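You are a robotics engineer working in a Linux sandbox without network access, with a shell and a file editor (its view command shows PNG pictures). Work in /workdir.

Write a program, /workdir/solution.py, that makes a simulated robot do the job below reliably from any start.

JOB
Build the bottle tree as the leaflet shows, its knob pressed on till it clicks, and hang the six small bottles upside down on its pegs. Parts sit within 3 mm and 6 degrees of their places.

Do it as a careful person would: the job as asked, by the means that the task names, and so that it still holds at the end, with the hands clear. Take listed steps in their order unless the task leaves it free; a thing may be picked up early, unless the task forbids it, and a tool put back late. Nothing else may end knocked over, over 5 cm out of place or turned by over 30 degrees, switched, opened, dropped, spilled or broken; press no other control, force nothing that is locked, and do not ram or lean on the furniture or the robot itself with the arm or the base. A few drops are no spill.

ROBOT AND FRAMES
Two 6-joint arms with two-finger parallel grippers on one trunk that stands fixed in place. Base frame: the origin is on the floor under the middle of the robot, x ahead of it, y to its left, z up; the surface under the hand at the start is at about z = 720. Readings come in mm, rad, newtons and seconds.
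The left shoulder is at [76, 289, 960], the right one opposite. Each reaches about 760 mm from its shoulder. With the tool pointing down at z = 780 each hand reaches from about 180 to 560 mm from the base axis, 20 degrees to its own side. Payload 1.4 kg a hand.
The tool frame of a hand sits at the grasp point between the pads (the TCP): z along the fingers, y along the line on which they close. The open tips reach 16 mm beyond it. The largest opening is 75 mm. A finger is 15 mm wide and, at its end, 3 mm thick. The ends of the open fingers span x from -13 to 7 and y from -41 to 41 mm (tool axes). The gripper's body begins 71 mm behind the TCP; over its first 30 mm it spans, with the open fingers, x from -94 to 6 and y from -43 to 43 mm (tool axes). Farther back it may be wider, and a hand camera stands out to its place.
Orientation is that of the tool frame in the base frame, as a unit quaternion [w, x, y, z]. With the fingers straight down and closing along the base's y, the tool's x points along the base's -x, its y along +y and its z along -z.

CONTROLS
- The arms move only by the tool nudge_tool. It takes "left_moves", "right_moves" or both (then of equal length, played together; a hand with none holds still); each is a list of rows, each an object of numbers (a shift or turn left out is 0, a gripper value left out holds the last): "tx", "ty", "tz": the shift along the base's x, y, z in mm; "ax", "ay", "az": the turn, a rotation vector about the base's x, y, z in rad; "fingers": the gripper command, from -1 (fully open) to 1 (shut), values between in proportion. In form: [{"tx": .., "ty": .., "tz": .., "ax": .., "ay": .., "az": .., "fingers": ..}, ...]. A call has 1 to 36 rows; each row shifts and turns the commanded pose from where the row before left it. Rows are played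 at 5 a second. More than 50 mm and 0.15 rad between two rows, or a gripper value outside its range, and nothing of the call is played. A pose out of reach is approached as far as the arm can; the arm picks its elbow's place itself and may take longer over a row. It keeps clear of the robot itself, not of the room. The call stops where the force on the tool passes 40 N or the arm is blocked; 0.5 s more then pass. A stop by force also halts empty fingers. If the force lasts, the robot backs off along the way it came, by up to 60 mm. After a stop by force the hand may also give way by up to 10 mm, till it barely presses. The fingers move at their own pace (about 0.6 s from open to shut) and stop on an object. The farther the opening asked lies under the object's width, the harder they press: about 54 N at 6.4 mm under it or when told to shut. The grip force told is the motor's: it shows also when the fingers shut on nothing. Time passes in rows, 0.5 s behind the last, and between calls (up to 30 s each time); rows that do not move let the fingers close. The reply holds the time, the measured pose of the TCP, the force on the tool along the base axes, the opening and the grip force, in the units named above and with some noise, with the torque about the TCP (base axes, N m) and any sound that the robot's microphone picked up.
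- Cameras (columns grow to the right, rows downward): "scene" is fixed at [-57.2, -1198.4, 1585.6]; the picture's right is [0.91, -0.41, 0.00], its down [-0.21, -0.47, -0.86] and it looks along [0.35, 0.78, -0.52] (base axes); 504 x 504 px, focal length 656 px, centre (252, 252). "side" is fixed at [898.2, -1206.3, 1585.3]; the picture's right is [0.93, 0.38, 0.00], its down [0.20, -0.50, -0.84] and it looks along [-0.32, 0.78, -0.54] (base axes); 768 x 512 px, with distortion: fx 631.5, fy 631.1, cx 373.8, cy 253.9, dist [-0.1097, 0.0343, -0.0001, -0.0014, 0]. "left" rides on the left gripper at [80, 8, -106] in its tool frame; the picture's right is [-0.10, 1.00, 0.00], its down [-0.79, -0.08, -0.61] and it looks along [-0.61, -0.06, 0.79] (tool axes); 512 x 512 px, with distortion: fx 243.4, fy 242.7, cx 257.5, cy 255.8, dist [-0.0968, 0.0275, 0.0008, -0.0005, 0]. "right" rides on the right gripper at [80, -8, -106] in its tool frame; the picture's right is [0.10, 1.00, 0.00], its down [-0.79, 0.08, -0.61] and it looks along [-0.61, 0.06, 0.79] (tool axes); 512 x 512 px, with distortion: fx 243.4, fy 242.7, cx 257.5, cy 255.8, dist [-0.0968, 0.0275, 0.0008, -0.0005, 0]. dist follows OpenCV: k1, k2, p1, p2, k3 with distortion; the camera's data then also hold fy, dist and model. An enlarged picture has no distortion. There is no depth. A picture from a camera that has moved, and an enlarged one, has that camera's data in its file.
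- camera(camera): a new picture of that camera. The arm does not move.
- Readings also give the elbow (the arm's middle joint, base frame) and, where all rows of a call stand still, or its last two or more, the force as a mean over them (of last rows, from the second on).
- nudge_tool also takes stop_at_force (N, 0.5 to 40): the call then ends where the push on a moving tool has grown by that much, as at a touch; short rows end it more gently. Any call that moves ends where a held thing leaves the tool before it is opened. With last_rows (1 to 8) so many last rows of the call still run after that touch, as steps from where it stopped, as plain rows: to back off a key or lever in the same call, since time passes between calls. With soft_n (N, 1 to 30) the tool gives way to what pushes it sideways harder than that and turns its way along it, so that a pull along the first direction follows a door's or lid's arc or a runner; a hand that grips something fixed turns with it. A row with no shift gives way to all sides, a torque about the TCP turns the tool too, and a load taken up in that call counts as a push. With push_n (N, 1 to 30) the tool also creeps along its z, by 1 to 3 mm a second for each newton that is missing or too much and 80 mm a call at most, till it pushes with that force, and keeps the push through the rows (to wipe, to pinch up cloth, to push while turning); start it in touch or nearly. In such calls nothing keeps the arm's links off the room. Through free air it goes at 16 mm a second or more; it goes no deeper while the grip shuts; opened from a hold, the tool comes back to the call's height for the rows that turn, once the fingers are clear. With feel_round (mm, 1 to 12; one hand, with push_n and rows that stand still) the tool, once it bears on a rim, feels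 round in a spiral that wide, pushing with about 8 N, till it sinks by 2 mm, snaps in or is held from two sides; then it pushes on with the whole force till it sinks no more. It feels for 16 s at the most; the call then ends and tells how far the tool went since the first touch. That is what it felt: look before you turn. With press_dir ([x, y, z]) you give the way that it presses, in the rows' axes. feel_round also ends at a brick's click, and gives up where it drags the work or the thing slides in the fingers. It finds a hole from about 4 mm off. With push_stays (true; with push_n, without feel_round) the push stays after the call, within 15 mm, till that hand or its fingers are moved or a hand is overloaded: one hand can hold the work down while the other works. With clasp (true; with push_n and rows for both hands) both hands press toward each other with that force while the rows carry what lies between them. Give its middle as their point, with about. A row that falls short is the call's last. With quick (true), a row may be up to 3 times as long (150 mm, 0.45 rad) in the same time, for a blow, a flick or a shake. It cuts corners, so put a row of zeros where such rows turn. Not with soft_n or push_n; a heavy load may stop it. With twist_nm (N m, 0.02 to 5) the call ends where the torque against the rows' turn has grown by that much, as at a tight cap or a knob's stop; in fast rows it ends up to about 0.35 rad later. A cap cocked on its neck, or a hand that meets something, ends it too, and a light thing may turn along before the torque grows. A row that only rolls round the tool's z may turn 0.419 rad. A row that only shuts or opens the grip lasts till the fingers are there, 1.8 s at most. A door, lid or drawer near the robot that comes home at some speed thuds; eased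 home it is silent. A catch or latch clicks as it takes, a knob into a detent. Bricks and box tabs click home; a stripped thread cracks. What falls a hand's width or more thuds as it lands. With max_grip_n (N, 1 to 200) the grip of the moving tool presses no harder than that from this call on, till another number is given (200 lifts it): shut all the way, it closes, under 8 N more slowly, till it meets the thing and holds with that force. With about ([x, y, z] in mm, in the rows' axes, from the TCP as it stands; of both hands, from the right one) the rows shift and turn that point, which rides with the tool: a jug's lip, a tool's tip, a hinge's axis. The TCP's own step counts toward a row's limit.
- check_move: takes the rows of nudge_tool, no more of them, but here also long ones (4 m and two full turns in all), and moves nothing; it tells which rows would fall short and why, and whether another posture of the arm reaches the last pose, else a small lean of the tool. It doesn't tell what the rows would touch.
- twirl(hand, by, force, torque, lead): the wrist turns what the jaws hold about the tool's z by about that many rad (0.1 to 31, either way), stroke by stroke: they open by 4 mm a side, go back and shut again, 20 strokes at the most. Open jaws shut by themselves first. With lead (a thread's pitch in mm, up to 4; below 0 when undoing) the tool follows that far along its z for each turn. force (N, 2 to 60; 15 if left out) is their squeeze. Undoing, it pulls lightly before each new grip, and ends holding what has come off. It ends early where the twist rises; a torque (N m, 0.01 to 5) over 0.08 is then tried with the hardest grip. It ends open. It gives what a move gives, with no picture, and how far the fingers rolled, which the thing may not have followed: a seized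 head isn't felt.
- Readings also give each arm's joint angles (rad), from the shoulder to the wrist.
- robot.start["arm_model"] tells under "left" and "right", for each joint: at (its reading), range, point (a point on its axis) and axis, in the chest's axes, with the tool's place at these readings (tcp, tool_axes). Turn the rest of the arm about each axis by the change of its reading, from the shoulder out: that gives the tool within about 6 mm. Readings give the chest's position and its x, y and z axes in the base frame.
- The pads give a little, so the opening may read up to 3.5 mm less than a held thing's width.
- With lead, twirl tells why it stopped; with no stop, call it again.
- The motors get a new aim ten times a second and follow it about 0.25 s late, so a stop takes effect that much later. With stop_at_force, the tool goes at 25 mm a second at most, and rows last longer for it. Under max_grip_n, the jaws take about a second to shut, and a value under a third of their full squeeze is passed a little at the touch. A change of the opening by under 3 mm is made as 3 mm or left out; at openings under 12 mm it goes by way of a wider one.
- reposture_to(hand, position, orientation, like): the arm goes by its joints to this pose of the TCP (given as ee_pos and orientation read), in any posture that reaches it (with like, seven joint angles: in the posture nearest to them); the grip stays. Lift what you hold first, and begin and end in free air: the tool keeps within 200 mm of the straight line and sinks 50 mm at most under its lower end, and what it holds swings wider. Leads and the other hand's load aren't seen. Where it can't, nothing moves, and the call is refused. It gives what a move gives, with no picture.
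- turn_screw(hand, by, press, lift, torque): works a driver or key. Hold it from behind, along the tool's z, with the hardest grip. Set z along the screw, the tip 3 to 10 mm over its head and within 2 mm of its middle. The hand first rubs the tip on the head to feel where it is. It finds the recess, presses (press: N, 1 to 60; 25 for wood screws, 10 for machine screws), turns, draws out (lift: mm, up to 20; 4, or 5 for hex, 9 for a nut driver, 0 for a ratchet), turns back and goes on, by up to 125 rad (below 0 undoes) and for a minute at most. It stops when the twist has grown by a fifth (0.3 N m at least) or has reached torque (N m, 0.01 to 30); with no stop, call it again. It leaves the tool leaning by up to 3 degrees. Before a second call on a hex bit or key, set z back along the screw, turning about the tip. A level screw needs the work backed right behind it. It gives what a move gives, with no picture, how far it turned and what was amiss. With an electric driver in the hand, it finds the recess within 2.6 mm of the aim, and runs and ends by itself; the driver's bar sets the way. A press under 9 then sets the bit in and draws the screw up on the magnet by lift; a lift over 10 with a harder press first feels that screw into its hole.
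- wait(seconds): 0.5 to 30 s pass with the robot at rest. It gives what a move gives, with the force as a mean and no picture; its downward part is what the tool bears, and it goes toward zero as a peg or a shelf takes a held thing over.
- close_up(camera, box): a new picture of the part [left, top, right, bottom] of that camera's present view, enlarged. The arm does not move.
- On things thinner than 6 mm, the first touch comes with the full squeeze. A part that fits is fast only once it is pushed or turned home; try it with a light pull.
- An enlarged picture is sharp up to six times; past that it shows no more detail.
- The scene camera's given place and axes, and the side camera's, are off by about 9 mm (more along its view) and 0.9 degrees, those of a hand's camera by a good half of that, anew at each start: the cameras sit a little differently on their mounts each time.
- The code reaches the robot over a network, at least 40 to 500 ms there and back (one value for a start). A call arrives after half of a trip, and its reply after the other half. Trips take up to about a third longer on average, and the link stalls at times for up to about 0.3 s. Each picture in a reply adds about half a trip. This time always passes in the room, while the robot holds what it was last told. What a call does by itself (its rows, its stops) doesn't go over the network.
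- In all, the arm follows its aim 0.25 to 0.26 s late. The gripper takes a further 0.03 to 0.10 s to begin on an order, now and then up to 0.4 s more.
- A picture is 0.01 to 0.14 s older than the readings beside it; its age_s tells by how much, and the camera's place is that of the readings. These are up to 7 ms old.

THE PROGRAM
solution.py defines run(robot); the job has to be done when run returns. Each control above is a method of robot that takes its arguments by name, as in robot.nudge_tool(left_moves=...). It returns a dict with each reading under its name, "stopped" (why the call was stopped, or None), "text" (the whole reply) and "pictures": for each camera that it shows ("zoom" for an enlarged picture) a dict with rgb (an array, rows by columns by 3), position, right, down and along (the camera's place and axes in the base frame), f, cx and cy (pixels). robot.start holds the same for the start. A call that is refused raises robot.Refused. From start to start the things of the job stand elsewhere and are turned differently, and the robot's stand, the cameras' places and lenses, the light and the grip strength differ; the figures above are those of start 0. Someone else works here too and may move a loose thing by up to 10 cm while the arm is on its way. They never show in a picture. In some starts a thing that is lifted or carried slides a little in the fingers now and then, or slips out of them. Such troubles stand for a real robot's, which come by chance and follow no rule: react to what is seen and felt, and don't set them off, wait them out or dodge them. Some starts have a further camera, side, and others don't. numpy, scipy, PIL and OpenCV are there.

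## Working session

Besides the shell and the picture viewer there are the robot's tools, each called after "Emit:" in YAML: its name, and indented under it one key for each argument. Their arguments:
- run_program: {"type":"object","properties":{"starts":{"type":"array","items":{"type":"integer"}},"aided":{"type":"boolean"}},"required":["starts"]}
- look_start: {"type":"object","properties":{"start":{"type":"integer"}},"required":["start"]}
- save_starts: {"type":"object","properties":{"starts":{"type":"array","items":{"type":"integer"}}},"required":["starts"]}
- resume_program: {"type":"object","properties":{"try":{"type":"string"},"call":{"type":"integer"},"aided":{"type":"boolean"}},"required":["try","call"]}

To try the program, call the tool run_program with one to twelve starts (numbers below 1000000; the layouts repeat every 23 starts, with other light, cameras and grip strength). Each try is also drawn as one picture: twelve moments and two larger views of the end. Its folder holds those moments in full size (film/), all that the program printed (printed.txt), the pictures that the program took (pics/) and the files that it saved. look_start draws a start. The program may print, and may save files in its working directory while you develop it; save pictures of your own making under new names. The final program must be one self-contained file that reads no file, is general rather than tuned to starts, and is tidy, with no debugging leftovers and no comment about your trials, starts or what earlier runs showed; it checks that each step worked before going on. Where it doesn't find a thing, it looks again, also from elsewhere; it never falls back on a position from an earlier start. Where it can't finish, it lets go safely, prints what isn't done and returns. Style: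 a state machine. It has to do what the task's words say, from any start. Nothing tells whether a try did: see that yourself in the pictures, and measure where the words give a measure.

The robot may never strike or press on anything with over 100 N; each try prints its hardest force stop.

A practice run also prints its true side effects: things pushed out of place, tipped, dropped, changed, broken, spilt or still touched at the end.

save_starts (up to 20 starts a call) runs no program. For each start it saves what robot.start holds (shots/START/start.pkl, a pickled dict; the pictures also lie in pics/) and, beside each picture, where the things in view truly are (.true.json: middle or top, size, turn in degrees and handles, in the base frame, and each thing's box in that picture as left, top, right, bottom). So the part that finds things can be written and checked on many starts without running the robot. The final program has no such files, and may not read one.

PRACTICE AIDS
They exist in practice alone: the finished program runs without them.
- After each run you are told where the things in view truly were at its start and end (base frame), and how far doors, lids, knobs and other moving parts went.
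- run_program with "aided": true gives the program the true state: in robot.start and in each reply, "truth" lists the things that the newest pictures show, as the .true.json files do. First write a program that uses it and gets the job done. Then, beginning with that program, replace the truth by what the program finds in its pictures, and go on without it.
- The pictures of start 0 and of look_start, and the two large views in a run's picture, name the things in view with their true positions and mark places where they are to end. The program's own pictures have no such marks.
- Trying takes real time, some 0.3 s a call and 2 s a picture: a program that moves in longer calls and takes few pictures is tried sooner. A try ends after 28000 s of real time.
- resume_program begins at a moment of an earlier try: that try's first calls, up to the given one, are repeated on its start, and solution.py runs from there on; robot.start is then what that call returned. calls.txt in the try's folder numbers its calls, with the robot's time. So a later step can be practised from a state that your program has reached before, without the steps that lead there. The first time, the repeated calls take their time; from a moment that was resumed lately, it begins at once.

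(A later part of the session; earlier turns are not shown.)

View /workdir/runs/026_start248/film.png

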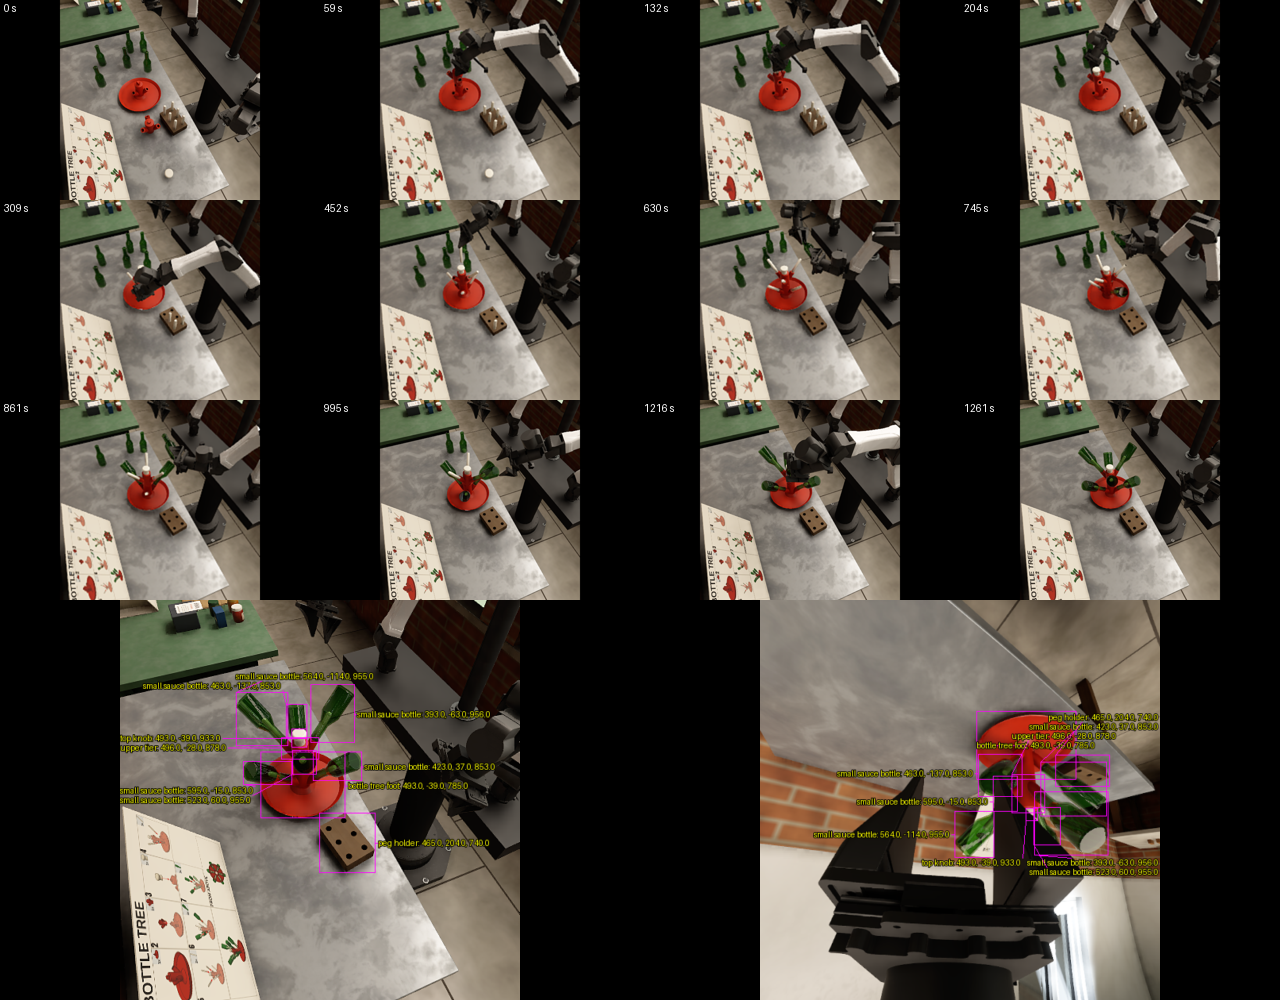

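```bash
cd /workdir && cat src/2_shapes.py src/3_belief.py
```

```text
# --------------------------------------------------------------------------------------- shapes

SAMPLE = 0.5


def sampled(length):
    """Fractions along a line, and for each the widest spacing in mm at which it is used."""
    count = max(int(length / SAMPLE), 1)
    index = np.arange(count) + 4096 - count // 2
    return (np.arange(count) + 0.5) / count, SAMPLE * np.minimum(index & -index, 64)


def pass_by(origin, points, centres):
    """How closely the rays from the origin to the points pass the centres."""
    rays, centres = points - origin, np.atleast_2d(centres) - origin
    along, lengths = rays @ centres.T, (rays ** 2).sum(1)[:, None]
    part = np.clip(along / lengths, 0, 1)
    return np.sqrt(np.abs((centres ** 2).sum(1) - 2 * part * along + part ** 2 * lengths))


class Shape:
    """A part in its own frame: its outline for the cameras and its solids for the planner.

    lathes: (frame, profile of radius and height, indices of the corners that show as creases).
    hulls: corners of convex pieces. wires: (start, end, normals of the two faces, shows as crease).
    solids: cylinders and rings (frame, outer radius, inner radius, bottom, top).
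    period: the turn about z after which it looks the same; 0 if it is round.
    falls: the ways in which it can lie when it has fallen, as tilt and turn in degrees.
    """

    def __init__(self, name, colour, lathes=(), hulls=(), wires=(), solids=(), period=0.0, falls=()):
        self.name, self.colour, self.period = name, colour, period
        self.edges, self.flanks, self.cones = [], [], []
        for lathe in lathes:
            self.add_lathe(*lathe)
        for start, end, first, second, crease in wires:
            start, line = np.asarray(start, float), np.subtract(end, start)
            part, spacing = sampled(norm(line))
            self.add_edge(start + np.outer(part, line), unit(line), unit(first), unit(second),
                          True, crease, spacing)
        self.edges = np.vstack(self.edges or [np.zeros((0, 15))])
        self.flanks = np.vstack(self.flanks or [np.zeros((0, 11))])
        self.cones = np.reshape(self.cones, (-1, 9))
        self.hulls = [ConvexHull(corners).equations for corners in hulls]
        self.solids = np.reshape([[*carry(frame, UP * (low + high) / 2), *frame[:3, 2],
                                   (outer - inner) / 2, (outer + inner) / 2, (high - low) / 2]
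                                  for frame, outer, inner, low, high in solids], (-1, 9))
        self.corners = np.vstack([self.edges[self.edges[:, 14] >= 2, :3], *hulls])
        self.middle = (self.corners.min(0) + self.corners.max(0)) / 2
        self.radius = norm(self.corners - self.middle).max()
        self.falls = [self.tipped(tilt * DEG, turn * DEG) for tilt, turn in falls]

    def tipped(self, tilt, turn):
        """The pose in which it touches the floor when it is turned and tilted about its middle."""
        T = spin(1, tilt) @ spin(2, turn) @ shift(z=-self.middle[2])
        return shift(z=-carry(T, self.corners)[:, 2].min()) @ T

    def add_edge(self, points, tangents, first, second, convex, crease, spacing):
        edge = np.zeros((len(points), 15))
        edge[:, :3], edge[:, 3:6], edge[:, 6:9], edge[:, 9:12] = points, tangents, first, second
        edge[:, 12], edge[:, 13], edge[:, 14] = convex, crease, spacing
        self.edges.append(edge)

    def add_lathe(self, frame, profile, creases):
        profile, axis = np.array(profile, float), frame[:3, 2]
        lines = np.diff(profile, axis=0)
        normals = unit(lines[:, ::-1] * [1, -1])
        for k, ((radius, height), line, normal) in enumerate(zip(profile, lines, normals)):
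            rise = line[1] or 0.01
            self.cones.append([*carry(frame, UP * height), *axis * np.sign(rise), radius,
                               line[0] / abs(rise), abs(rise)])
            if normal[0] > 0.05:
                part, spacing = sampled(norm(line))
                flank = np.zeros((len(part), 11))
                flank[:, :3] = carry(frame, np.outer(height + part * line[1], UP))
                flank[:, 3:6], flank[:, 6], flank[:, 7:9] = axis, radius + part * line[0], normal
                flank[:, 9] = spacing
                self.flanks += [flank + side * np.eye(11)[10] for side in (-1, 1)]
            if k and radius:
                part, spacing = sampled(2 * np.pi * radius)
                out = (frame @ spin(2, 2 * np.pi * part))[:, :3, 0]
                before = normals[k - 1]
                self.add_edge(carry(frame, UP * height) + radius * out, np.cross(axis, out),
                              before[0] * out + before[1] * axis, normal[0] * out + normal[1] * axis,
                              before[0] * normal[1] > before[1] * normal[0], k in creases, spacing)

    def outline(self, eye, spacing):
        """Points, tangents and normals of the lines that face the eye, and which are silhouettes.

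        spacing is the angle between points, seen from the eye.
        """
        edges = self.edges[self.edges[:, 14] >= spacing * norm(self.edges[:, :3] - eye)]
        first, second = [(edges[:, k:k + 3] * (eye - edges[:, :3])).sum(1) > 0 for k in (6, 9)]
        rim = (first != second) & (edges[:, 12] > 0)
        shown = rim | (first & second & (edges[:, 13] > 0))
        edges, rim = edges[shown], rim[shown]

        flanks = self.flanks[self.flanks[:, 9] >= spacing * norm(self.flanks[:, :3] - eye)]
        centre, axis, radius, outward, upward, _, side = np.split(flanks, (3, 6, 7, 8, 9, 10), 1)
        above = ((eye - centre) * axis).sum(1, keepdims=True)
        towards = eye - centre - above * axis
        cosine = (radius - upward / outward * above) / (norm(towards)[:, None] + 1e-9)
        out = cosine * unit(towards) + side * np.sqrt(np.abs(1 - cosine ** 2)) * np.cross(axis, unit(towards))
        exists = np.abs(cosine[:, 0]) < 1
        return (np.vstack([edges[:, :3], (centre + radius * out)[exists]]),
                np.vstack([edges[:, 3:6], (outward * axis - upward * out)[exists]]),
                np.vstack([unit(edges[:, 6:9] + edges[:, 9:12]), (outward * out + upward * axis)[exists]]),
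                np.r_[rim, np.ones(exists.sum(), bool)])

    def hides(self, eye, points):
        """Which of the points lie behind this shape, seen from the eye."""
        hidden = pass_by(eye, points, self.middle)[:, 0] < self.radius
        if not hidden.any():
            return hidden
        rays = points[hidden] - eye
        start, axis = eye - self.cones[:, :3], self.cones[:, 3:6]
        radius, slope, length = self.cones[:, 6:].T
        height, climb = (start * axis).sum(1), rays @ axis.T
        radius = radius + slope * height
        a = (rays ** 2).sum(1)[:, None] - (1 + slope ** 2) * climb ** 2 + 1e-9
        b = rays @ start.T - climb * (height + slope * radius)
        square = b * b - a * ((start ** 2).sum(1) - height ** 2 - radius ** 2)
        hit = np.zeros(len(rays), bool)
        for side in (-1, 1):
            part = (side * np.sqrt(np.abs(square)) - b) / a
            level = height + part * climb
            hit |= ((square > 0) & (part > 0) & (part < 1) & (level > 0) & (level < length)).any(1)
        for planes in self.hulls:
            rate = rays @ planes[:, :3].T + 1e-12
            part = -(planes[:, :3] @ eye + planes[:, 3]) / rate
            hit |= np.where(rate < 0, part, 0).max(1) < np.where(rate > 0, part, 1).min(1).clip(max=1)
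        hidden[hidden] = hit
        return hidden


class Balls:
    """Rows of centre and radius that stand for the arms, which only ever hide things."""
    colour = 'grey'

    def __init__(self, balls):
        self.balls = balls

    def hides(self, eye, points):
        return (pass_by(eye, points, self.balls[:, :3]) < self.balls[:, 3]).any(1)


def prism(corners, bottom, top):
    """Hull and wires of an upright prism whose corners run anticlockwise."""
    corners = np.c_[corners, np.zeros(len(corners))]
    ends = np.roll(corners, -1, 0)
    normals = np.cross(ends - corners, UP)
    wires = []
    for start, end, before, normal in zip(corners, ends, np.roll(normals, 1, 0), normals):
        wires += [(start + UP * bottom, start + UP * top, before, normal, False),
                  (start + UP * top, end + UP * top, normal, UP, True),
                  (start + UP * bottom, end + UP * bottom, normal, -UP, False)]
    return {'hulls': [np.vstack([corners + UP * bottom, corners + UP * top])], 'wires': wires}


def sockets_at(height):
    return [spin(2, k * 120 * DEG) @ shift(48.5, 0, height) @ spin(1, 38 * DEG) for k in range(3)]


HERE = np.eye(4)
TRAY, TRAY_FLOOR, COLUMN, COLUMN_TOP, TIER_TOP = 116.0, 5.0, 24.0, 110.0, 85.0
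PEG_RADIUS, PEG_LENGTH, SOCKET_DEPTH = 7.5, 115.0, 28.0
BOTTLE_LENGTH = 160.0
FOOT_SOCKETS, TIER_SOCKETS = sockets_at(73.3), sockets_at(66.0)
SOCKET = [(0, -58), (10, -58), (13.3, -31), (13.3, -0.8), (12.5, 0), (8.6, 0), (7.6, -1),
          (7.6, -SOCKET_DEPTH), (0, -SOCKET_DEPTH)], (3, 6)
SPIGOT = [carry(spin(2, k * 120 * DEG), (7.6, side * 8.6, 0))[:2] for k in range(3) for side in (-1, 1)]
HOLES = [shift(x, y, 8) for x in (-50, 0, 50) for y in (-25, 25)]

FOOT = Shape(
    'foot', 'red', period=120 * DEG, **prism(SPIGOT, COLUMN_TOP, 128),
    lathes=[(HERE, [(0, 0), (119, 0), (129.3, 22), (126.3, 22), (TRAY, TRAY_FLOOR), (40, TRAY_FLOOR), (COLUMN, 16),
                    (COLUMN, COLUMN_TOP - 1.2), (COLUMN - 1.2, COLUMN_TOP), (0, COLUMN_TOP)], (7,))]
    + [(socket, *SOCKET) for socket in FOOT_SOCKETS],
    solids=[(HERE, 120, -120, 0, 1), (HERE, 130, 117, 0, 22), (HERE, 36, -36, 0, 12),
            (HERE, COLUMN, -COLUMN, 0, COLUMN_TOP), (HERE, 12, -12, COLUMN_TOP, 130)]
    + [(socket, 13.5, -13.5, -45, 0) for socket in FOOT_SOCKETS])
TIER = Shape(
    'upper tier', 'red', period=120 * DEG, falls=((78, 60), (122, 60), (144, 0)),
    lathes=[(HERE, [(0, 0), (COLUMN - 1, 0), (COLUMN, 1), (COLUMN, TIER_TOP - 1.2), (COLUMN - 1.2, TIER_TOP),
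                    (9, TIER_TOP), (9, 95.5), (7.5, 97), (0, 97)], (3, 6))]
    + [(socket, *SOCKET) for socket in TIER_SOCKETS],
    solids=[(HERE, COLUMN, -COLUMN, 0, TIER_TOP), (HERE, 9, -9, TIER_TOP, 97)]
    + [(socket, 13.5, -13.5, -45, 0) for socket in TIER_SOCKETS])
KNOB = Shape(
    'knob', 'white', falls=((82, 0), (180, 0)),
    lathes=[(HERE, [(0, 0), (15, 0), (12.6, 20), (20, 24), (20, 31), (19.3, 33), (17.8, 34.8), (15.4, 36), (0, 36)], ())],
    solids=[(HERE, 15, -15, 0, 22), (HERE, 20, -20, 22, 36)])
PEG = Shape(
    'peg', 'white', falls=((90, 0),),
    lathes=[(HERE, [(0, 0), (5, 0), (PEG_RADIUS, 4), (PEG_RADIUS, PEG_LENGTH - 4), (5, PEG_LENGTH),
                    (0, PEG_LENGTH)], ())],
    solids=[(HERE, PEG_RADIUS, -PEG_RADIUS, 0, PEG_LENGTH)])
BOTTLE = Shape(
    'bottle', 'green', falls=((90, 0),),
    lathes=[(HERE, [(0, 0), (24.5, 0), (26.4, 2), (26.4, 78.4), (12.7, 108), (12.7, 153.5), (13.7, 155.5),
                    (13.7, 158.5), (12.7, BOTTLE_LENGTH), (0, BOTTLE_LENGTH)], ())],
    solids=[(HERE, 26.5, -26.5, 0, 84), (HERE, 22, -22, 84, 96), (HERE, 17, -17, 96, 106),
            (HERE, 13.5, -13.5, 106, BOTTLE_LENGTH)])
HOLDER = Shape(
    'peg holder', 'brown', period=180 * DEG, **prism([(70, -45), (70, 45), (-70, 45), (-70, -45)], 0, 40),
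    solids=[(shift(x, 0, 0), 45, -45, 0, 40) for x in (-25, 25)]
    + [(shift(x, y, 0), 18, -18, 0, 40) for x in (-56, 0, 56) for y in (-31, 31)])

OPEN = 74.9
FINGER_BACK = np.array([(5.5, 0, 16), (5.5, 2.6, 16), (6.4, 4.2, 4), (7.4, 5.6, -10), (8.4, 10.1, -25),
                        (9.5, 15.3, -40), (10.4, 19.4, -52), (10.9, 19.9, -60)])
FINGER_HEEL = np.array([(5.5, 0, 16), (-5.4, 0, 16.3), (-17.2, 0, 3), (-25.7, 0, -10), (-37, 0, -28)])
FINGERS = {side: Shape('finger', 'black', hulls=[(1, side, 1) * np.vstack(
    [FINGER_BACK[[1, 5]], FINGER_HEEL, [(x, y, -66) for x in (11, -70) for y in (0, 21)]])]) for side in (-1, 1)}
OPEN_FINGERS = Shape('open fingers', 'black', wires=[
    (*(line[k:k + 2] + (0, OPEN / 2, 0)) * (1, side, 1), np.multiply(front, (1, side, 1)),
     np.multiply(back, (1, side, 1)), False)
    for line, front, back in ((FINGER_BACK, (1, 0, -0.1), (0, 0.6, 1)), (FINGER_HEEL, (0, -1, 0), (-0.5, 0, 1)))
    for k in range(len(line) - 1) for side in (-1, 1)])
PALM = Shape('palm', 'black', hulls=[[(x, y, z) for x in (8, -94) for y in (-45, 45) for z in (-59, -200)]])
FINGER_BALLS = np.array([(x, y, z, radius) for z, y, radius, row in (
    (14.5, 1.3, 1.7, (4, -4)), (8, 1.8, 2.2, (4, -3, -10)), (0, 2.3, 2.7, (4, -6, -16)), (-9, 2.8, 3.3, (4, -9, -22)),
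    (-19, 4, 5, (3, -12, -27)), (-30, 6, 7, (2, -16, -34)), (-43, 9, 9, (1, -18, -37, -54)),
    (-57, 12, 12, (0, -21, -42, -63, -84))) for x in row])
PALM_BALLS = np.array([(x, y, -78, 15) for x in (-6, -31, -57, -82) for y in (-31, 0, 31)]
                      + [(-44, 0, z, 31) for z in (-108, -135, -162, -182)] + [(-80, 0, -100, 14)]
                      + [(x, 0, -120, 9) for x in (-5, 15, 35, 55)] + [(72, 0, -119, 13), (88, 0, -117, 23)])
LINK_BALLS = {1: np.array([(0, 0, 130, 38), (0, 0, 200, 38), (0, 0, 264, 45)]),
              2: np.array([(0, 0, 50, 45), (50, 0, 60, 35), (100, 0, 60, 33), (150, 0, 60, 33),
                           (195, 0, 60, 35), (245, 0, 60, 43)]),
              3: np.array([(35, 0, 55, 28), (74, 0, 50, 33), (74, 0, 72, 33)])}
SHOULDER_BALLS = np.array([(*shoulder + (10, 0, z), 50) for shoulder in SHOULDER.values() for z in (-40, 5, 55)])


def carry_balls(T, balls):
    centres = carry(T, balls[:, :3])
    return np.concatenate([centres, np.broadcast_to(balls[:, 3:], centres.shape[:-1] + (1,))], -1)


def hand_balls(opening):
    """The hand in its tool frame, fingers first."""
    return np.vstack([(FINGER_BALLS + (0, opening / 2, 0, 0)) * (1, side, 1, 1) for side in (-1, 1)]
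                     + [PALM_BALLS])


def arm_balls(hand, q, tool_balls):
    frames = link_frames(hand, q)
    return np.concatenate([carry_balls(frames[link], balls) for link, balls in LINK_BALLS.items()]
                          + [carry_balls(frames[5] @ TOOL, tool_balls)], -2)


def carry_solids(T, solids):
    return np.hstack([carry(T, solids[:, :3]), solids[:, 3:6] @ T[:3, :3].T, solids[:, 6:]])


def distances(points, solids):
    """Signed distance of each point from the nearest of the solids."""
    centres, axes = solids[:, :3], solids[:, 3:6]
    along = points @ axes.T - (centres * axes).sum(1)
    square = (points ** 2).sum(-1)[..., None] - 2 * points @ centres.T + (centres ** 2).sum(1)
    across = np.abs(np.sqrt(np.abs(square - along ** 2)) - solids[:, 7]) - solids[:, 6]
    along = np.abs(along) - solids[:, 8]
    return (np.maximum(along, across).clip(max=0) + np.hypot(along.clip(0), across.clip(0))).min(-1)

# --------------------------------------------------------------------------------------- belief

@dataclass(frozen=True)
class Posture:
    """An arm as read: joint angles, the way each joint last went, opening in mm and load in kg."""
    q: np.ndarray
    sense: np.ndarray
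    opening: float
    load: float = 0.0


@dataclass(eq=False)
class Body:
    """A thing or a camera. Its pose is local to its parent: the room (None), a hand or a body."""
    shape: Shape
    local: np.ndarray
    parent: object
    slot: slice
    known: bool = False
    misses: int = 0


JOINT_OFFSET = [0.04] * 6
JOINT_SAG = [1e-5, 0.003, 0.003, 0.005, 0.004, 0.004]
JOINT_LASH = [0.002, 0.0007, 0.0007, 0.0007, 0.0015, 0.0015]
STAND_LEAN = [0.004, 0.015]
JOINT_SLACK = np.array([0.0015, 0.0015, 0.0015, 0.002, 0.0025, 0.0025])


class Belief:
    """Kalman filter over the errors of the joints and the poses of all bodies.

    A joint's error is an offset, a sag under its torque, a backlash, its share in a lean of the whole
    arm and a slack that is forgotten as the arm moves on. A body's error is a small step in its own frame.
    """

    def __init__(self, postures):
        self.cov = np.zeros((0, 0))
        self.bodies = []
        doubt = spread(JOINT_OFFSET, JOINT_SAG, JOINT_LASH, STAND_LEAN, JOINT_SLACK)
        self.errors = {hand: np.zeros(len(doubt)) for hand in SIDE}
        self.slots = {hand: self.grow(doubt) for hand in SIDE}
        self.postures = dict(postures)
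        self.terms, self.joints, self.tools = {}, {}, {}
        self.visit(postures)

    def grow(self, cov):
        first = len(self.cov)
        self.cov = block_diag(self.cov, cov) if first else cov
        return slice(first, len(self.cov))

    def add(self, shape, local, cov, parent=None):
        self.bodies.append(Body(shape, local, parent, self.grow(cov)))
        return self.bodies[-1]

    def things(self, *shapes):
        return [body for body in self.bodies if body.known and (not shapes or body.shape in shapes)]

    @staticmethod
    def error_terms(hand, posture):
        torques = gravity_torques(hand, posture.q, posture.load)
        leans = np.linalg.pinv(joint_steps(hand, posture.q), 1e-5) @ adjoint(shift(*SHOULDER[hand]))[:, 3:5]
        return np.hstack([np.eye(6), np.diag(torques), np.diag(posture.sense), leans, np.eye(6)])

    def visit(self, postures):
        """The arms now stand like this."""
        for hand, posture in postures.items():
            moved, end = np.abs(posture.q - self.postures[hand].q), self.slots[hand].stop
            kept = np.exp(-moved / 0.3 - moved.max())
            self.errors[hand][-6:] *= kept
            self.forget(slice(end - 6, end), kept, JOINT_SLACK)
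            self.terms[hand] = self.error_terms(hand, posture)
        self.postures = dict(postures)
        self.correct(np.zeros(len(self.cov)))

    def forget(self, slot, kept, sigmas):
        self.cov[slot] *= kept[:, None]
        self.cov[:, slot] *= kept
        self.cov[slot, slot] += np.diag(1 - kept ** 2) * spread(sigmas)

    def correct(self, change):
        for hand in SIDE:
            self.errors[hand] += change[self.slots[hand]]
            self.joints[hand] = self.postures[hand].q + self.terms[hand] @ self.errors[hand]
            self.tools[hand] = tool_pose(hand, self.joints[hand])
        if self.bodies and change.any():
            steps = pose_of_step(np.array([change[body.slot] for body in self.bodies]))
            for body, step in zip(self.bodies, steps):
                body.local = body.local @ step

    def pose(self, node):
        if isinstance(node, Body):
            return self.pose(node.parent) @ node.local
        return self.tools[node] if node else HERE

    def motion(self, node):
        """How the errors move a node, as small steps in the base frame."""
        if isinstance(node, Body):
            motion = self.motion(node.parent)
            motion[:, node.slot] = adjoint(self.pose(node))
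            return motion
        motion = np.zeros((6, len(self.cov)))
        if node:
            motion[:, self.slots[node]] = joint_steps(node, self.joints[node]) @ self.terms[node]
        return motion

    def relation(self, frame, node):
        """The pose of a node in the frame of another, and how the errors change it."""
        T = self.pose(node)
        return inverse(self.pose(frame)) @ T, adjoint(inverse(T)) @ (self.motion(node) - self.motion(frame))

    def doubt(self, frame, node):
        effect = self.relation(frame, node)[1]
        return effect @ self.cov @ effect.T

    def fuse(self, frame, node, T, information, pull=np.zeros(6)):
        """Takes in a measure of node in frame, whose cost is a parabola in the step from T."""
        total = np.zeros(len(self.cov))
        for _ in range(3):
            now, effect = self.relation(frame, node)
            shared = self.cov @ effect.T
            gain = shared @ np.linalg.inv(np.eye(6) + information @ effect @ shared)
            change = gain @ (pull - information @ (step_of_pose(inverse(T) @ now) - effect @ total))
            self.correct(change - total)
            total = change
        self.cov -= gain @ information @ shared.T
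        self.cov = (self.cov + self.cov.T) / 2

    def loosen(self, body, cov):
        self.cov[body.slot, body.slot] += cov

    def slacken(self, hand):
        """An arm may be well off where it is believed to be, as happens in a posture that is new to it."""
        slot = slice(self.slots[hand].stop - 6, self.slots[hand].stop)
        self.cov[slot, slot] += spread(3 * JOINT_SLACK)

    def rattle(self, body, middle, sigmas):
        """A body with play around a middle pose has been touched."""
        kept = np.full(6, 0.85)
        body.local = middle @ pose_of_step(kept * step_of_pose(inverse(middle) @ body.local))
        self.forget(body.slot, kept, sigmas)

    def attach(self, body, parent):
        """The body stays where it is and moves with a new parent from now on."""
        body.local, effect = self.relation(parent, body)
        body.parent = parent
        self.cov[body.slot] = effect @ self.cov
        self.cov[:, body.slot] = self.cov @ effect.T

    def put(self, body, parent, local, cov):
        """Forgets where the body was."""
        body.parent, body.local, body.known, body.misses = parent, local, True, 0
        self.cov[body.slot] = 0
        self.cov[:, body.slot] = 0
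        self.loosen(body, cov)

    def rides_on(self, body, node):
        return body is node or body.parent == node or (isinstance(body.parent, Body)
                                                       and self.rides_on(body.parent, node))

    def riders(self, node):
        return [body for body in self.things() if self.rides_on(body, node)]

    def held(self, hand):
        return next((body for body in self.things() if body.parent == hand), None)
```

```bash
cd /workdir && cat src/4_vision.py; sed -n 150,275p src/debug.py
```

```text
# --------------------------------------------------------------------------------------- vision

def picture_pose(picture):
    axes = np.column_stack([picture['right'], picture['down'], picture['along']])
    return pose(Rotation.from_matrix(axes).as_matrix(), picture['position'])


def sample(image, pixels):
    pixels = pixels.astype(np.float32)
    return cv2.remap(image, pixels[..., 0], pixels[..., 1], cv2.INTER_LINEAR,
                     borderMode=cv2.BORDER_REPLICATE)


class View:
    """One picture, with its colours taken relative to the grey of the table."""

    def __init__(self, camera, picture, postures, grey=None):
        self.camera, self.postures = camera, postures
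        self.focal = np.array([picture['f'], picture.get('fy', picture['f'])], float)
        self.centre = np.array([picture['cx'], picture['cy']], float) - 0.5
        self.lens = np.zeros(5) if picture.get('dist') is None else np.array(picture['dist'], float)
        self.rgb = np.asarray(picture['rgb'])[..., :3]
        self.size = np.array(self.rgb.shape[1::-1])
        self.grey = self.table_grey(picture_pose(picture)) if grey is None else grey

    def table_grey(self, T):
        table = np.mgrid[320:700:8, -450:450:8, TABLE:TABLE + 1].reshape(3, -1).T
        table = carry(inverse(T), table)
        colours = sample(self.rgb, self.pixels(table[self.shows(table)])[None])[0].astype(float)
        colours = colours[colours.min(1) > 0.7 * colours.max(1)]
        return np.median(colours[colours.sum(1) > 0.6 * np.percentile(colours.sum(1), 80)], 0)

    def pixels(self, points):
        depth = np.maximum(points[..., 2], 1e-3)
        x, y = points[..., 0] / depth, points[..., 1] / depth
        k1, k2, p1, p2, k3 = self.lens
        r = x * x + y * y
        scale = 1 + r * (k1 + r * (k2 + r * k3)) + 2 * p1 * y + 2 * p2 * x
        return np.stack([x * scale + p2 * r, y * scale + p1 * r], -1) * self.focal + self.centre

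    def rays(self, pixels):
        flat = cv2.undistortPoints(((pixels - self.centre) / self.focal)[:, None], np.eye(3), self.lens)
        return np.c_[flat[:, 0], np.ones(len(flat))]

    def shows(self, points):
        pixels = self.pixels(points)
        return ((points[..., 2] > 20) & (norm(points[..., :2]) < 1.9 * points[..., 2])
                & ((pixels > 3) & (pixels < self.size - 4)).all(-1))

    @lru_cache(8)
    def layers(self, colour):
        """The smoothed picture, with a fourth layer that tells how much a pixel has that colour."""
        image = cv2.GaussianBlur(self.rgb / self.grey.astype(np.float32), (0, 0), 0.7)
        red, green, blue = cv2.split(image)
        total = red + green + blue + 0.2
        redness = (red - np.maximum(green, blue)) / total
        if colour == 'red':
            share = ramp(redness, 0.12, 0.32)
        elif colour == 'green':
            share = ramp((green - np.maximum(red, blue)) / total, 0.01, 0.09)
        elif colour == 'brown':
            share = ramp((red - blue) / total, 0.04, 0.12) * ramp(redness, 0.28, 0.18)
        elif colour == 'white':
            share = ramp(np.minimum(green, blue), 0.7, 1.4)
        else:
            share = ramp(total, 2.6, 1.2)
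        return np.dstack([image, share]).astype(np.float32)

    @lru_cache(8)
    def directions(self, colour, blur):
        """At a coarse scale: the way edges run, and the way the colour grows."""
        image = cv2.GaussianBlur(self.layers(colour), (0, 0), blur)
        dx, dy = [cv2.Sobel(image, cv2.CV_32F, *order, scale=blur / 8) for order in ((1, 0), (0, 1))]
        xx, yy, xy = [np.einsum('ijk,ijk->ij', a[..., :3], b[..., :3]) for a, b in ((dx, dx), (dy, dy), (dx, dy))]
        weight = 1 / (xx + yy + 0.03 ** 2)
        return np.dstack([(xx - yy) * weight, 2 * xy * weight, 2.5 * dx[..., 3], 2.5 * dy[..., 3]])


def hidden(points, blockers):
    """Which points, given in the camera's frame, lie behind one of the (shape, pose) pairs."""
    result = np.zeros(len(points), bool)
    for shape, T in blockers:
        back = inverse(T)
        result |= shape.hides(back[:3, 3], carry(back, points))
    return result


def coloured(blockers, colour):
    return [(shape, T) for shape, T in blockers if shape.colour == colour]


class Outline:
    """The visible lines of a shape that stands at T in the camera's frame, as points in the picture."""

    def __init__(self, view, shape, T, blockers):
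        self.view, self.shape = view, shape
        eye, focal = inverse(T)[:3, 3], view.focal[0]
        spacing = np.clip(focal * shape.radius / norm(shape.middle - eye) / 18, 1.2, 3.5)
        points, tangents, normals, rim = shape.outline(eye, spacing / focal)
        keep = view.shows(carry(T, points))
        keep[keep] = ~shape.hides(eye, (points + 0.3 * normals)[keep])
        self.possible = keep.sum()
        points, tangents, normals, rim = points[keep], tangents[keep], normals[keep], rim[keep]
        seen = carry(T, points)
        out = unit(np.cross(tangents, points - eye))
        out = (out * np.where((out * normals).sum(1) < 0, -1, 1)[:, None]) @ T[:3, :3].T
        margin = out * (3 * seen[:, 2:] / focal + 0.5)
        keep = ~hidden(np.vstack([seen + margin, seen - margin]), blockers).reshape(2, -1).any(0)
        self.plain = (rim & ~hidden(3 * (seen + 0.6 * margin), coloured(blockers, shape.colour) + [(shape, T)]))[keep]
        points, tangents, seen, out = points[keep], tangents[keep], seen[keep], out[keep]
        self.points, self.count = points, len(points)
        self.pixels = view.pixels(seen)
        self.scale = focal / norm(seen)
        rates = np.stack([view.pixels(seen + 0.01 * axis) - self.pixels for axis in np.eye(3)], -1) / 0.01
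        self.along = unit((rates @ (tangents @ T[:3, :3].T)[..., None])[..., 0])
        self.out = self.along[:, ::-1] * (1, -1)
        self.out *= np.sign(np.einsum('ij,ijk,ik->i', self.out, rates, out))[:, None]
        rates = rates @ T[:3, :3]
        self.rates = np.concatenate([rates, np.cross(points[:, None], rates)], -1)
        self.outward_rates = np.einsum('ij,ijk->ik', self.out, self.rates)

    def doubt(self, cov):
        """How far off the lines may be, in pixels."""
        return np.sqrt(((self.outward_rates @ cov) * self.outward_rates).sum(1).mean())

    def scores(self, steps, blur):
        """How well the lines would lie on edges after each of the steps."""
        some = slice(None, None, max(self.count // 110, 1))
        (x, y), plain = self.out[some].T, self.plain[some]
        wanted = np.stack([x * x - y * y, 2 * x * y, -x * plain, -y * plain], 1)
        pixels = self.pixels[some] + (self.rates[some] @ steps.T).transpose(2, 0, 1)
        found = sample(self.view.directions(self.shape.colour, blur), pixels)
        return found.reshape(len(steps), -1) @ wanted.ravel() / len(wanted)

    def edges(self, reach):
        """For each point: how far outward the best edge lies, its contrast, and the colour inside."""
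        offsets = np.arange(-reach - 1, reach + 1.1, 0.5)
        lines = self.pixels[:, None] + offsets[:, None] * self.out[:, None]
        layers = self.view.layers(self.shape.colour)
        before, at, after = [sample(layers, lines + side * self.along[:, None]) for side in (-1.5, 0, 1.5)]
        profile = (before + at + after) / 3
        slope = profile[:, 2:] - profile[:, :-2]
        steep = norm(slope[..., :3])
        crossing = norm((after - before)[:, 2:-2, :3]) / 3
        contrast = (steep[:, 1:-1] - crossing).clip(0) / (0.4 + norm(profile[:, 2:-2, :3]))
        peak = (steep[:, 1:-1] > steep[:, :-2]) & (steep[:, 1:-1] >= steep[:, 2:])
        favour = 1 + np.clip(-6 * slope[:, 1:-1, 3], -0.7, 1.0) * self.plain[:, None]
        merit = peak * np.sqrt(contrast) * favour * np.exp(-(offsets[2:-2] / reach) ** 2)
        rows, best = np.arange(self.count), merit.argmax(1)
        a, b, c = [steep[rows, best + k] for k in range(3)]
        offset = offsets[best + 2] + 0.25 * (a - c) / np.minimum(a - 2 * b + c, -1e-9) * peak[rows, best]
        return offset, contrast[rows, best] * peak[rows, best], profile[:, 1, 3]


@dataclass
class Match:
    """A shape fitted to one picture: its pose, the cost around it, and how well it fits."""
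    T: np.ndarray
    information: np.ndarray
    pull: np.ndarray
    quality: float
    colour: float
    weight: float
    surprise: float


FEWEST_POINTS = 14
DRAWS = np.random.default_rng(0).standard_normal((1500, 6))


def blur_for(pixels):
    return 2 ** int(np.clip(np.log2(pixels) + 0.5, 0, 3))


def search_widely(shape, cov, sights):
    """A step that puts a shape's outline near its edges, by rounds of ever closer trials.

    sights: for each view the pose in which the shape is expected there, and what may hide it.
    """
    values, vectors = np.linalg.eigh(cov)
    root = vectors * np.sqrt(values.clip(0))
    draws = np.zeros((1, 6))
    for width in 1.3 * 0.45 ** np.arange(7):
        best = draws[0]
        outlines = [Outline(view, shape, T @ pose_of_step(root @ best), blockers) for view, T, blockers in sights]
        doubts = {outline: width * outline.doubt(cov) for outline in outlines if outline.count >= FEWEST_POINTS}
        if max(doubts.values(), default=0) < 1.3:
            break
        draws, scores = np.vstack([draws, np.resize(draws, DRAWS.shape) + width * DRAWS]), []
        for outline, doubt in doubts.items():
            blur = blur_for(min(0.3 * doubt, 0.12 * shape.radius * outline.scale.mean()))
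            scores.append(outline.scores((draws - best) @ root.T, blur))
        scores = np.average(scores, 0, [min(outline.count, 60) for outline in doubts])
        draws = draws[np.argsort(0.004 * (draws ** 2).sum(1) - scores)[:12]]
    return root @ draws[0]


def match(view, shape, T, cov, blockers):
    """Fits a shape expected at T, give or take cov; None if too little of it is in view."""
    step = np.r_[search_widely(shape, cov, [(view, T, blockers)]), 0]
    prior = block_diag(cov, 0.3 ** 2)
    for reach in (5, 3, 2.5):
        start, fitted = step, T @ pose_of_step(step[:6])
        outline = Outline(view, shape, fitted, blockers)
        if outline.count < FEWEST_POINTS:
            return None
        offset, contrast, colour = outline.edges(reach)
        rates = np.c_[outline.outward_rates, outline.plain]
        offset = offset - rates[:, 6] * start[6]
        noise = np.hypot(0.45, 0.12 * outline.scale)
        trust = ramp(contrast, 0.012, 0.07) / noise ** 2 * min(1, 60 / outline.count)
        for _ in range(4):
            miss = offset - rates @ (step - start)
            weights = trust / (1 + (miss / (0.8 * reach * noise)) ** 2) ** 2
            information, pull = (rates.T * weights) @ rates, rates.T @ (weights * offset)
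            force = np.linalg.solve(np.eye(7) + information @ prior, pull + information @ start)
            step = prior @ force
    good = ramp(contrast, 0.012, 0.03) * ramp(np.abs(offset - rates @ (step - start)) / noise, 3.0, 1.5)
    share = np.where(outline.plain, 1.0, 0.25)
    to_middle = adjoint(pose(fitted[:3, :3].T, shape.middle))
    depth = norm(carry(fitted, shape.middle))
    across = np.hypot(0.12, 0.2 * depth / view.focal[0])
    model = block_diag(to_middle @ spread(across, across, 0.003 * depth, [0.003] * 3) @ to_middle.T, prior[6, 6])
    soften = np.linalg.inv(np.eye(7) + information @ model)
    return Match(fitted, (soften @ information)[:6, :6], (soften @ (pull + information[:, 6] * start[6]))[:6],
                 good @ share / share.sum(), colour @ outline.plain / max(outline.plain.sum(), 1),
                 share.sum(), float(force[:6] @ step[:6]))


GRID = 4.0
GRID_X, GRID_Y = np.arange(170, 900, GRID), np.arange(-760, 760, GRID)


def scan(evidence, shape, rest):
    """Scores and likely poses on the table of a shape that rests so, best first.

    evidence: for each view its pose and a mask of the pixels that nothing known accounts for.
    """
    coloured_views = [(view, T, np.dstack([view.layers(shape.colour)[..., 3] * free, free])) for view, T, free in evidence]
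    solids = carry_solids(rest, shape.solids)
    reach = int((shape.radius + norm(carry(rest, shape.middle)[:2]) + 20) / GRID)
    around = np.mgrid[-reach:reach + 1, -reach:reach + 1].transpose(1, 2, 0) * GRID
    upright = abs(rest[2, 2]) > 0.99
    yaws = np.arange(0, (shape.period if upright else 2 * np.pi) or 0.01, 12 * DEG)
    top = (solids[:, 2] + np.abs(solids[:, 5]) * solids[:, 8]
           + norm(solids[:, 3:5]) * (solids[:, 6] + solids[:, 7])).max()
    levels = int(np.clip(top / 14, 2, 7))
    sides = (0,) if upright else (-1, 1)
    cuts = []
    for height in (np.arange(levels) + 0.5) * top / levels:
        plane = np.stack(np.broadcast_arrays(GRID_X[:, None], GRID_Y, TABLE + height), -1)
        votes = np.zeros(plane.shape[:2] + (2,), np.float32)
        for view, T, layers in coloured_views:
            seen = carry(inverse(T), plane).astype(np.float32)
            votes += sample(layers, view.pixels(seen)) * view.shows(seen)[..., None]
        cuts.append((np.dstack([around, np.full(around.shape[:2], height)]), votes))
    scores = np.zeros((len(yaws), len(GRID_X), len(GRID_Y)), np.float32)
    for k, yaw in enumerate(yaws):
        sums = sizes = 0
        for cut, votes in cuts:
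            turned = carry(spin(2, -yaw), cut)
            gap = distances(turned, solids)
            zones = np.float32([gap < 0] + [(gap > 7) & (gap < 18) & (side * turned[..., 1] >= 0) for side in sides])
            sums += np.array([cv2.filter2D(votes, -1, zone, borderType=cv2.BORDER_CONSTANT) for zone in zones])
            sizes += zones.sum((1, 2), keepdims=True)
        seen, shares = (sums[..., 1] / sizes).min(0), sums[..., 0] / (sums[..., 1] + 1)
        scores[k] = (shares[0] - shares[1:].max(0)) * seen / (seen + 0.6)
    best = scores.max(0)
    peaks = np.argwhere((best == cv2.dilate(best, np.ones((7, 7)))) & (best > 0.04))
    return [(best[i, j], shift(GRID_X[i], GRID_Y[j], TABLE) @ spin(2, yaws[scores[:, i, j].argmax()]) @ rest)
            for i, j in sorted(peaks, key=lambda peak: -best[tuple(peak)])]


TUMBLE_REACH = 36
TUMBLE_SHIFTS = np.mgrid[-TUMBLE_REACH:TUMBLE_REACH + 1:6, -TUMBLE_REACH:TUMBLE_REACH + 1:6, 1:18:8].reshape(3, -1).T


def tumble(shape, spot, cameras):
    """Likely poses of a shape that lies anyhow on or about a spot, best first.

    cameras: for each view its pose.
    """
    cameras = [(view, inverse(T), blur_for(2.5 * view.focal[0] / norm(T[:3, 3] - spot))) for view, T in cameras]
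    found = []
    for tilt in np.arange(0, 181, 18) * DEG:
        for turn in np.arange(0.01, shape.period or 0.1, 20 * DEG):
            yaws = np.linspace(0, 2 * np.pi, int(19 * np.sin(tilt)) + 1, endpoint=False)
            for T in shift(*spot) @ spin(2, yaws) @ shape.tipped(tilt, turn):
                steps = np.hstack([TUMBLE_SHIFTS @ T[:3, :3], 0 * TUMBLE_SHIFTS])
                scores = np.zeros(len(steps))
                for view, back, blur in cameras:
                    outline = Outline(view, shape, back @ T, [])
                    scores += outline.count and outline.scores(steps, blur).clip(0)
                found.append((scores.max(), shift(*TUMBLE_SHIFTS[scores.argmax()]) @ T))
    return [T for _, T in sorted(found, key=lambda option: -option[0])]
    ok = old(self, body, *a, **k)
    T = self.belief.pose(body)
    log('  find', label(self.belief, body), ok, T[:3, 3], 'yaw %.0f up %.2f' % (yaw_of(T) / DEG, T[2, 2]))
    return ok


@patch(Motion, 'trim')
def _trim(old, self, hand, goal, frame, *a, **k):
    def miss():
        return step_of_pose(inverse(goal) @ self.belief.pose(hand) @ frame) * [1, 1, 1, 1 / DEG, 1 / DEG, 1 / DEG]
    before = miss()
    result = old(self, hand, goal, frame, *a, **k)
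    log('  trim', before, '->', miss())
    return result


@patch(Job, 'miss')
def _miss(old, self):
    m = old(self)
    text = str(m * [1, 1, 1, 1 / DEG, 1 / DEG, 1 / DEG])
    if text != _G.get('_last_miss'):
        effect = self.belief.doubt(self.fitting.seat.owner, self.part)
        to_tip = adjoint(inverse(self.fitting.seat.kind.tip))
        log('  miss', text, 'sd', np.sqrt(np.diag(to_tip @ effect @ to_tip.T))[:3])
    _G['_last_miss'] = text
    return m


@patch(Motion, 'press')
def _press(old, self, hand, poses, frame, force):
    log(f'  press F{norm(force):.1f} rows {len(poses)} twist {np.ptp(step_of_pose(inverse(poses[-1] @ frame) @ poses @ frame)[:, 5]) / DEG:.0f}')
    return old(self, hand, poses, frame, force)


@patch(Eyes, 'confirm')
def _confirm(old, self, body, views, *a):
    ok = old(self, body, views, *a)
    log('  confirm', label(self.belief, body), ok)
    return ok


@patch(Setback, '__init__')
def _setback(old, self, text, **k):
    old(self, text, **k)
    log('  !! SETBACK', text)
    SETBACKS.append(text)


SETBACKS = []


def run(robot):
    tap, t0 = Tap(robot, RESUME[1] if RESUME else 0), time.process_time()
    if RESUME:
        job = load_job(f'/workdir/runs/{RESUME[0]}/snap/{RESUME[1]:03d}.pkl', tap)
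        state = getattr(job, job.debug_state)
    else:
        job = Job(tap)
        state = job.begin
    os.makedirs('snap', exist_ok=True)
    names, _JOB[0] = [], job
    try:
        while state:
            job.debug_state = state.__name__
            if not os.path.exists(f'snap/{tap.n:03d}.pkl'):
                save_job(job, f'snap/{tap.n:03d}.pkl')
            what = ''
            if getattr(job, 'pick', None) and state.__name__ in ('fetch', 'approach'):
                what = f'{job.pick.hand} {label(job.belief, job.pick.part)}'
            log(f'== {state.__name__} @{tap.n} t{tap.last["t"]:.0f} cpu{time.process_time() - t0:.0f}', what)
            names.append(state.__name__)
            if STOP_AT and STOP_AT(job, names):
                break
            state = job.step(state) if hasattr(job, 'step') else state()
    except Exception:
        log(traceback.format_exc())
        print('ERROR', traceback.format_exc()[-400:])
    finally:
        pickle.dump(tap.replies, open('replies.pkl', 'wb'))
        print(f'calls {tap.n} t {tap.last["t"]:.0f} cpu {time.process_time() - t0:.0f}', {n: names.count(n) for n in ('survey', 'turn', 'fetch', 'enter', 'regrip', 'put_down', 'check')},
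              [text[:44] for text in SETBACKS[:22] if not text.endswith(": drop")])
        pickle.dump(_OPS, open('ops.pkl', 'wb'))


_OPS, _DEPTH, _LAST, _JOB = [], [0], {}, [None]


def _hook(name):
    old = getattr(Belief, name)

    def f(B, *a):
        J = _JOB[0]
        if not J:
            return old(B, *a)
        if not _DEPTH[0]:
            refs = [B.bodies.index(x) if isinstance(x, Body) else x for x in a]
            if not _OPS:
                _OPS.append(({h: (x.q, x.sense, x.opening, x.load) for h, x in B.postures.items()},
                             [(b.shape and b.shape.name, b.local, B.cov[b.slot, b.slot].copy(), b.parent) for b in B.bodies], list(J.eyes.cameras)))
            for i, local in _LAST.items():
                if B.bodies[i].local is not local:
                    _OPS.append(('set', i, inverse(local) @ B.bodies[i].local))
            if name == 'visit':
                if any(not (np.array_equal(x.q, B.postures[h].q) and np.array_equal(x.sense, B.postures[h].sense) and x.load == B.postures[h].load) for h, x in a[0].items()):
                    _OPS.append(('visit', {h: (x.q, x.sense, x.opening, x.load) for h, x in a[0].items()}))
            elif name == 'put':
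                _OPS.append((name, *refs, B.pose(J.holder)))
            elif name == 'fuse':
                _OPS.append((name, *refs, *[np.zeros(6)] * (len(a) == 4), J.arms.robot.n, J.debug_state))
            else:
                _OPS.append((name, *refs))
        _DEPTH[0] += 1
        try:
            return old(B, *a)
        finally:
            _DEPTH[0] -= 1
            if not _DEPTH[0]:
                _LAST.update({i: b.local for i, b in enumerate(B.bodies)})
    setattr(Belief, name, f)


for _n in 'visit fuse loosen rattle attach put slacken'.split():
    if hasattr(Belief, _n):
        _hook(_n)
```

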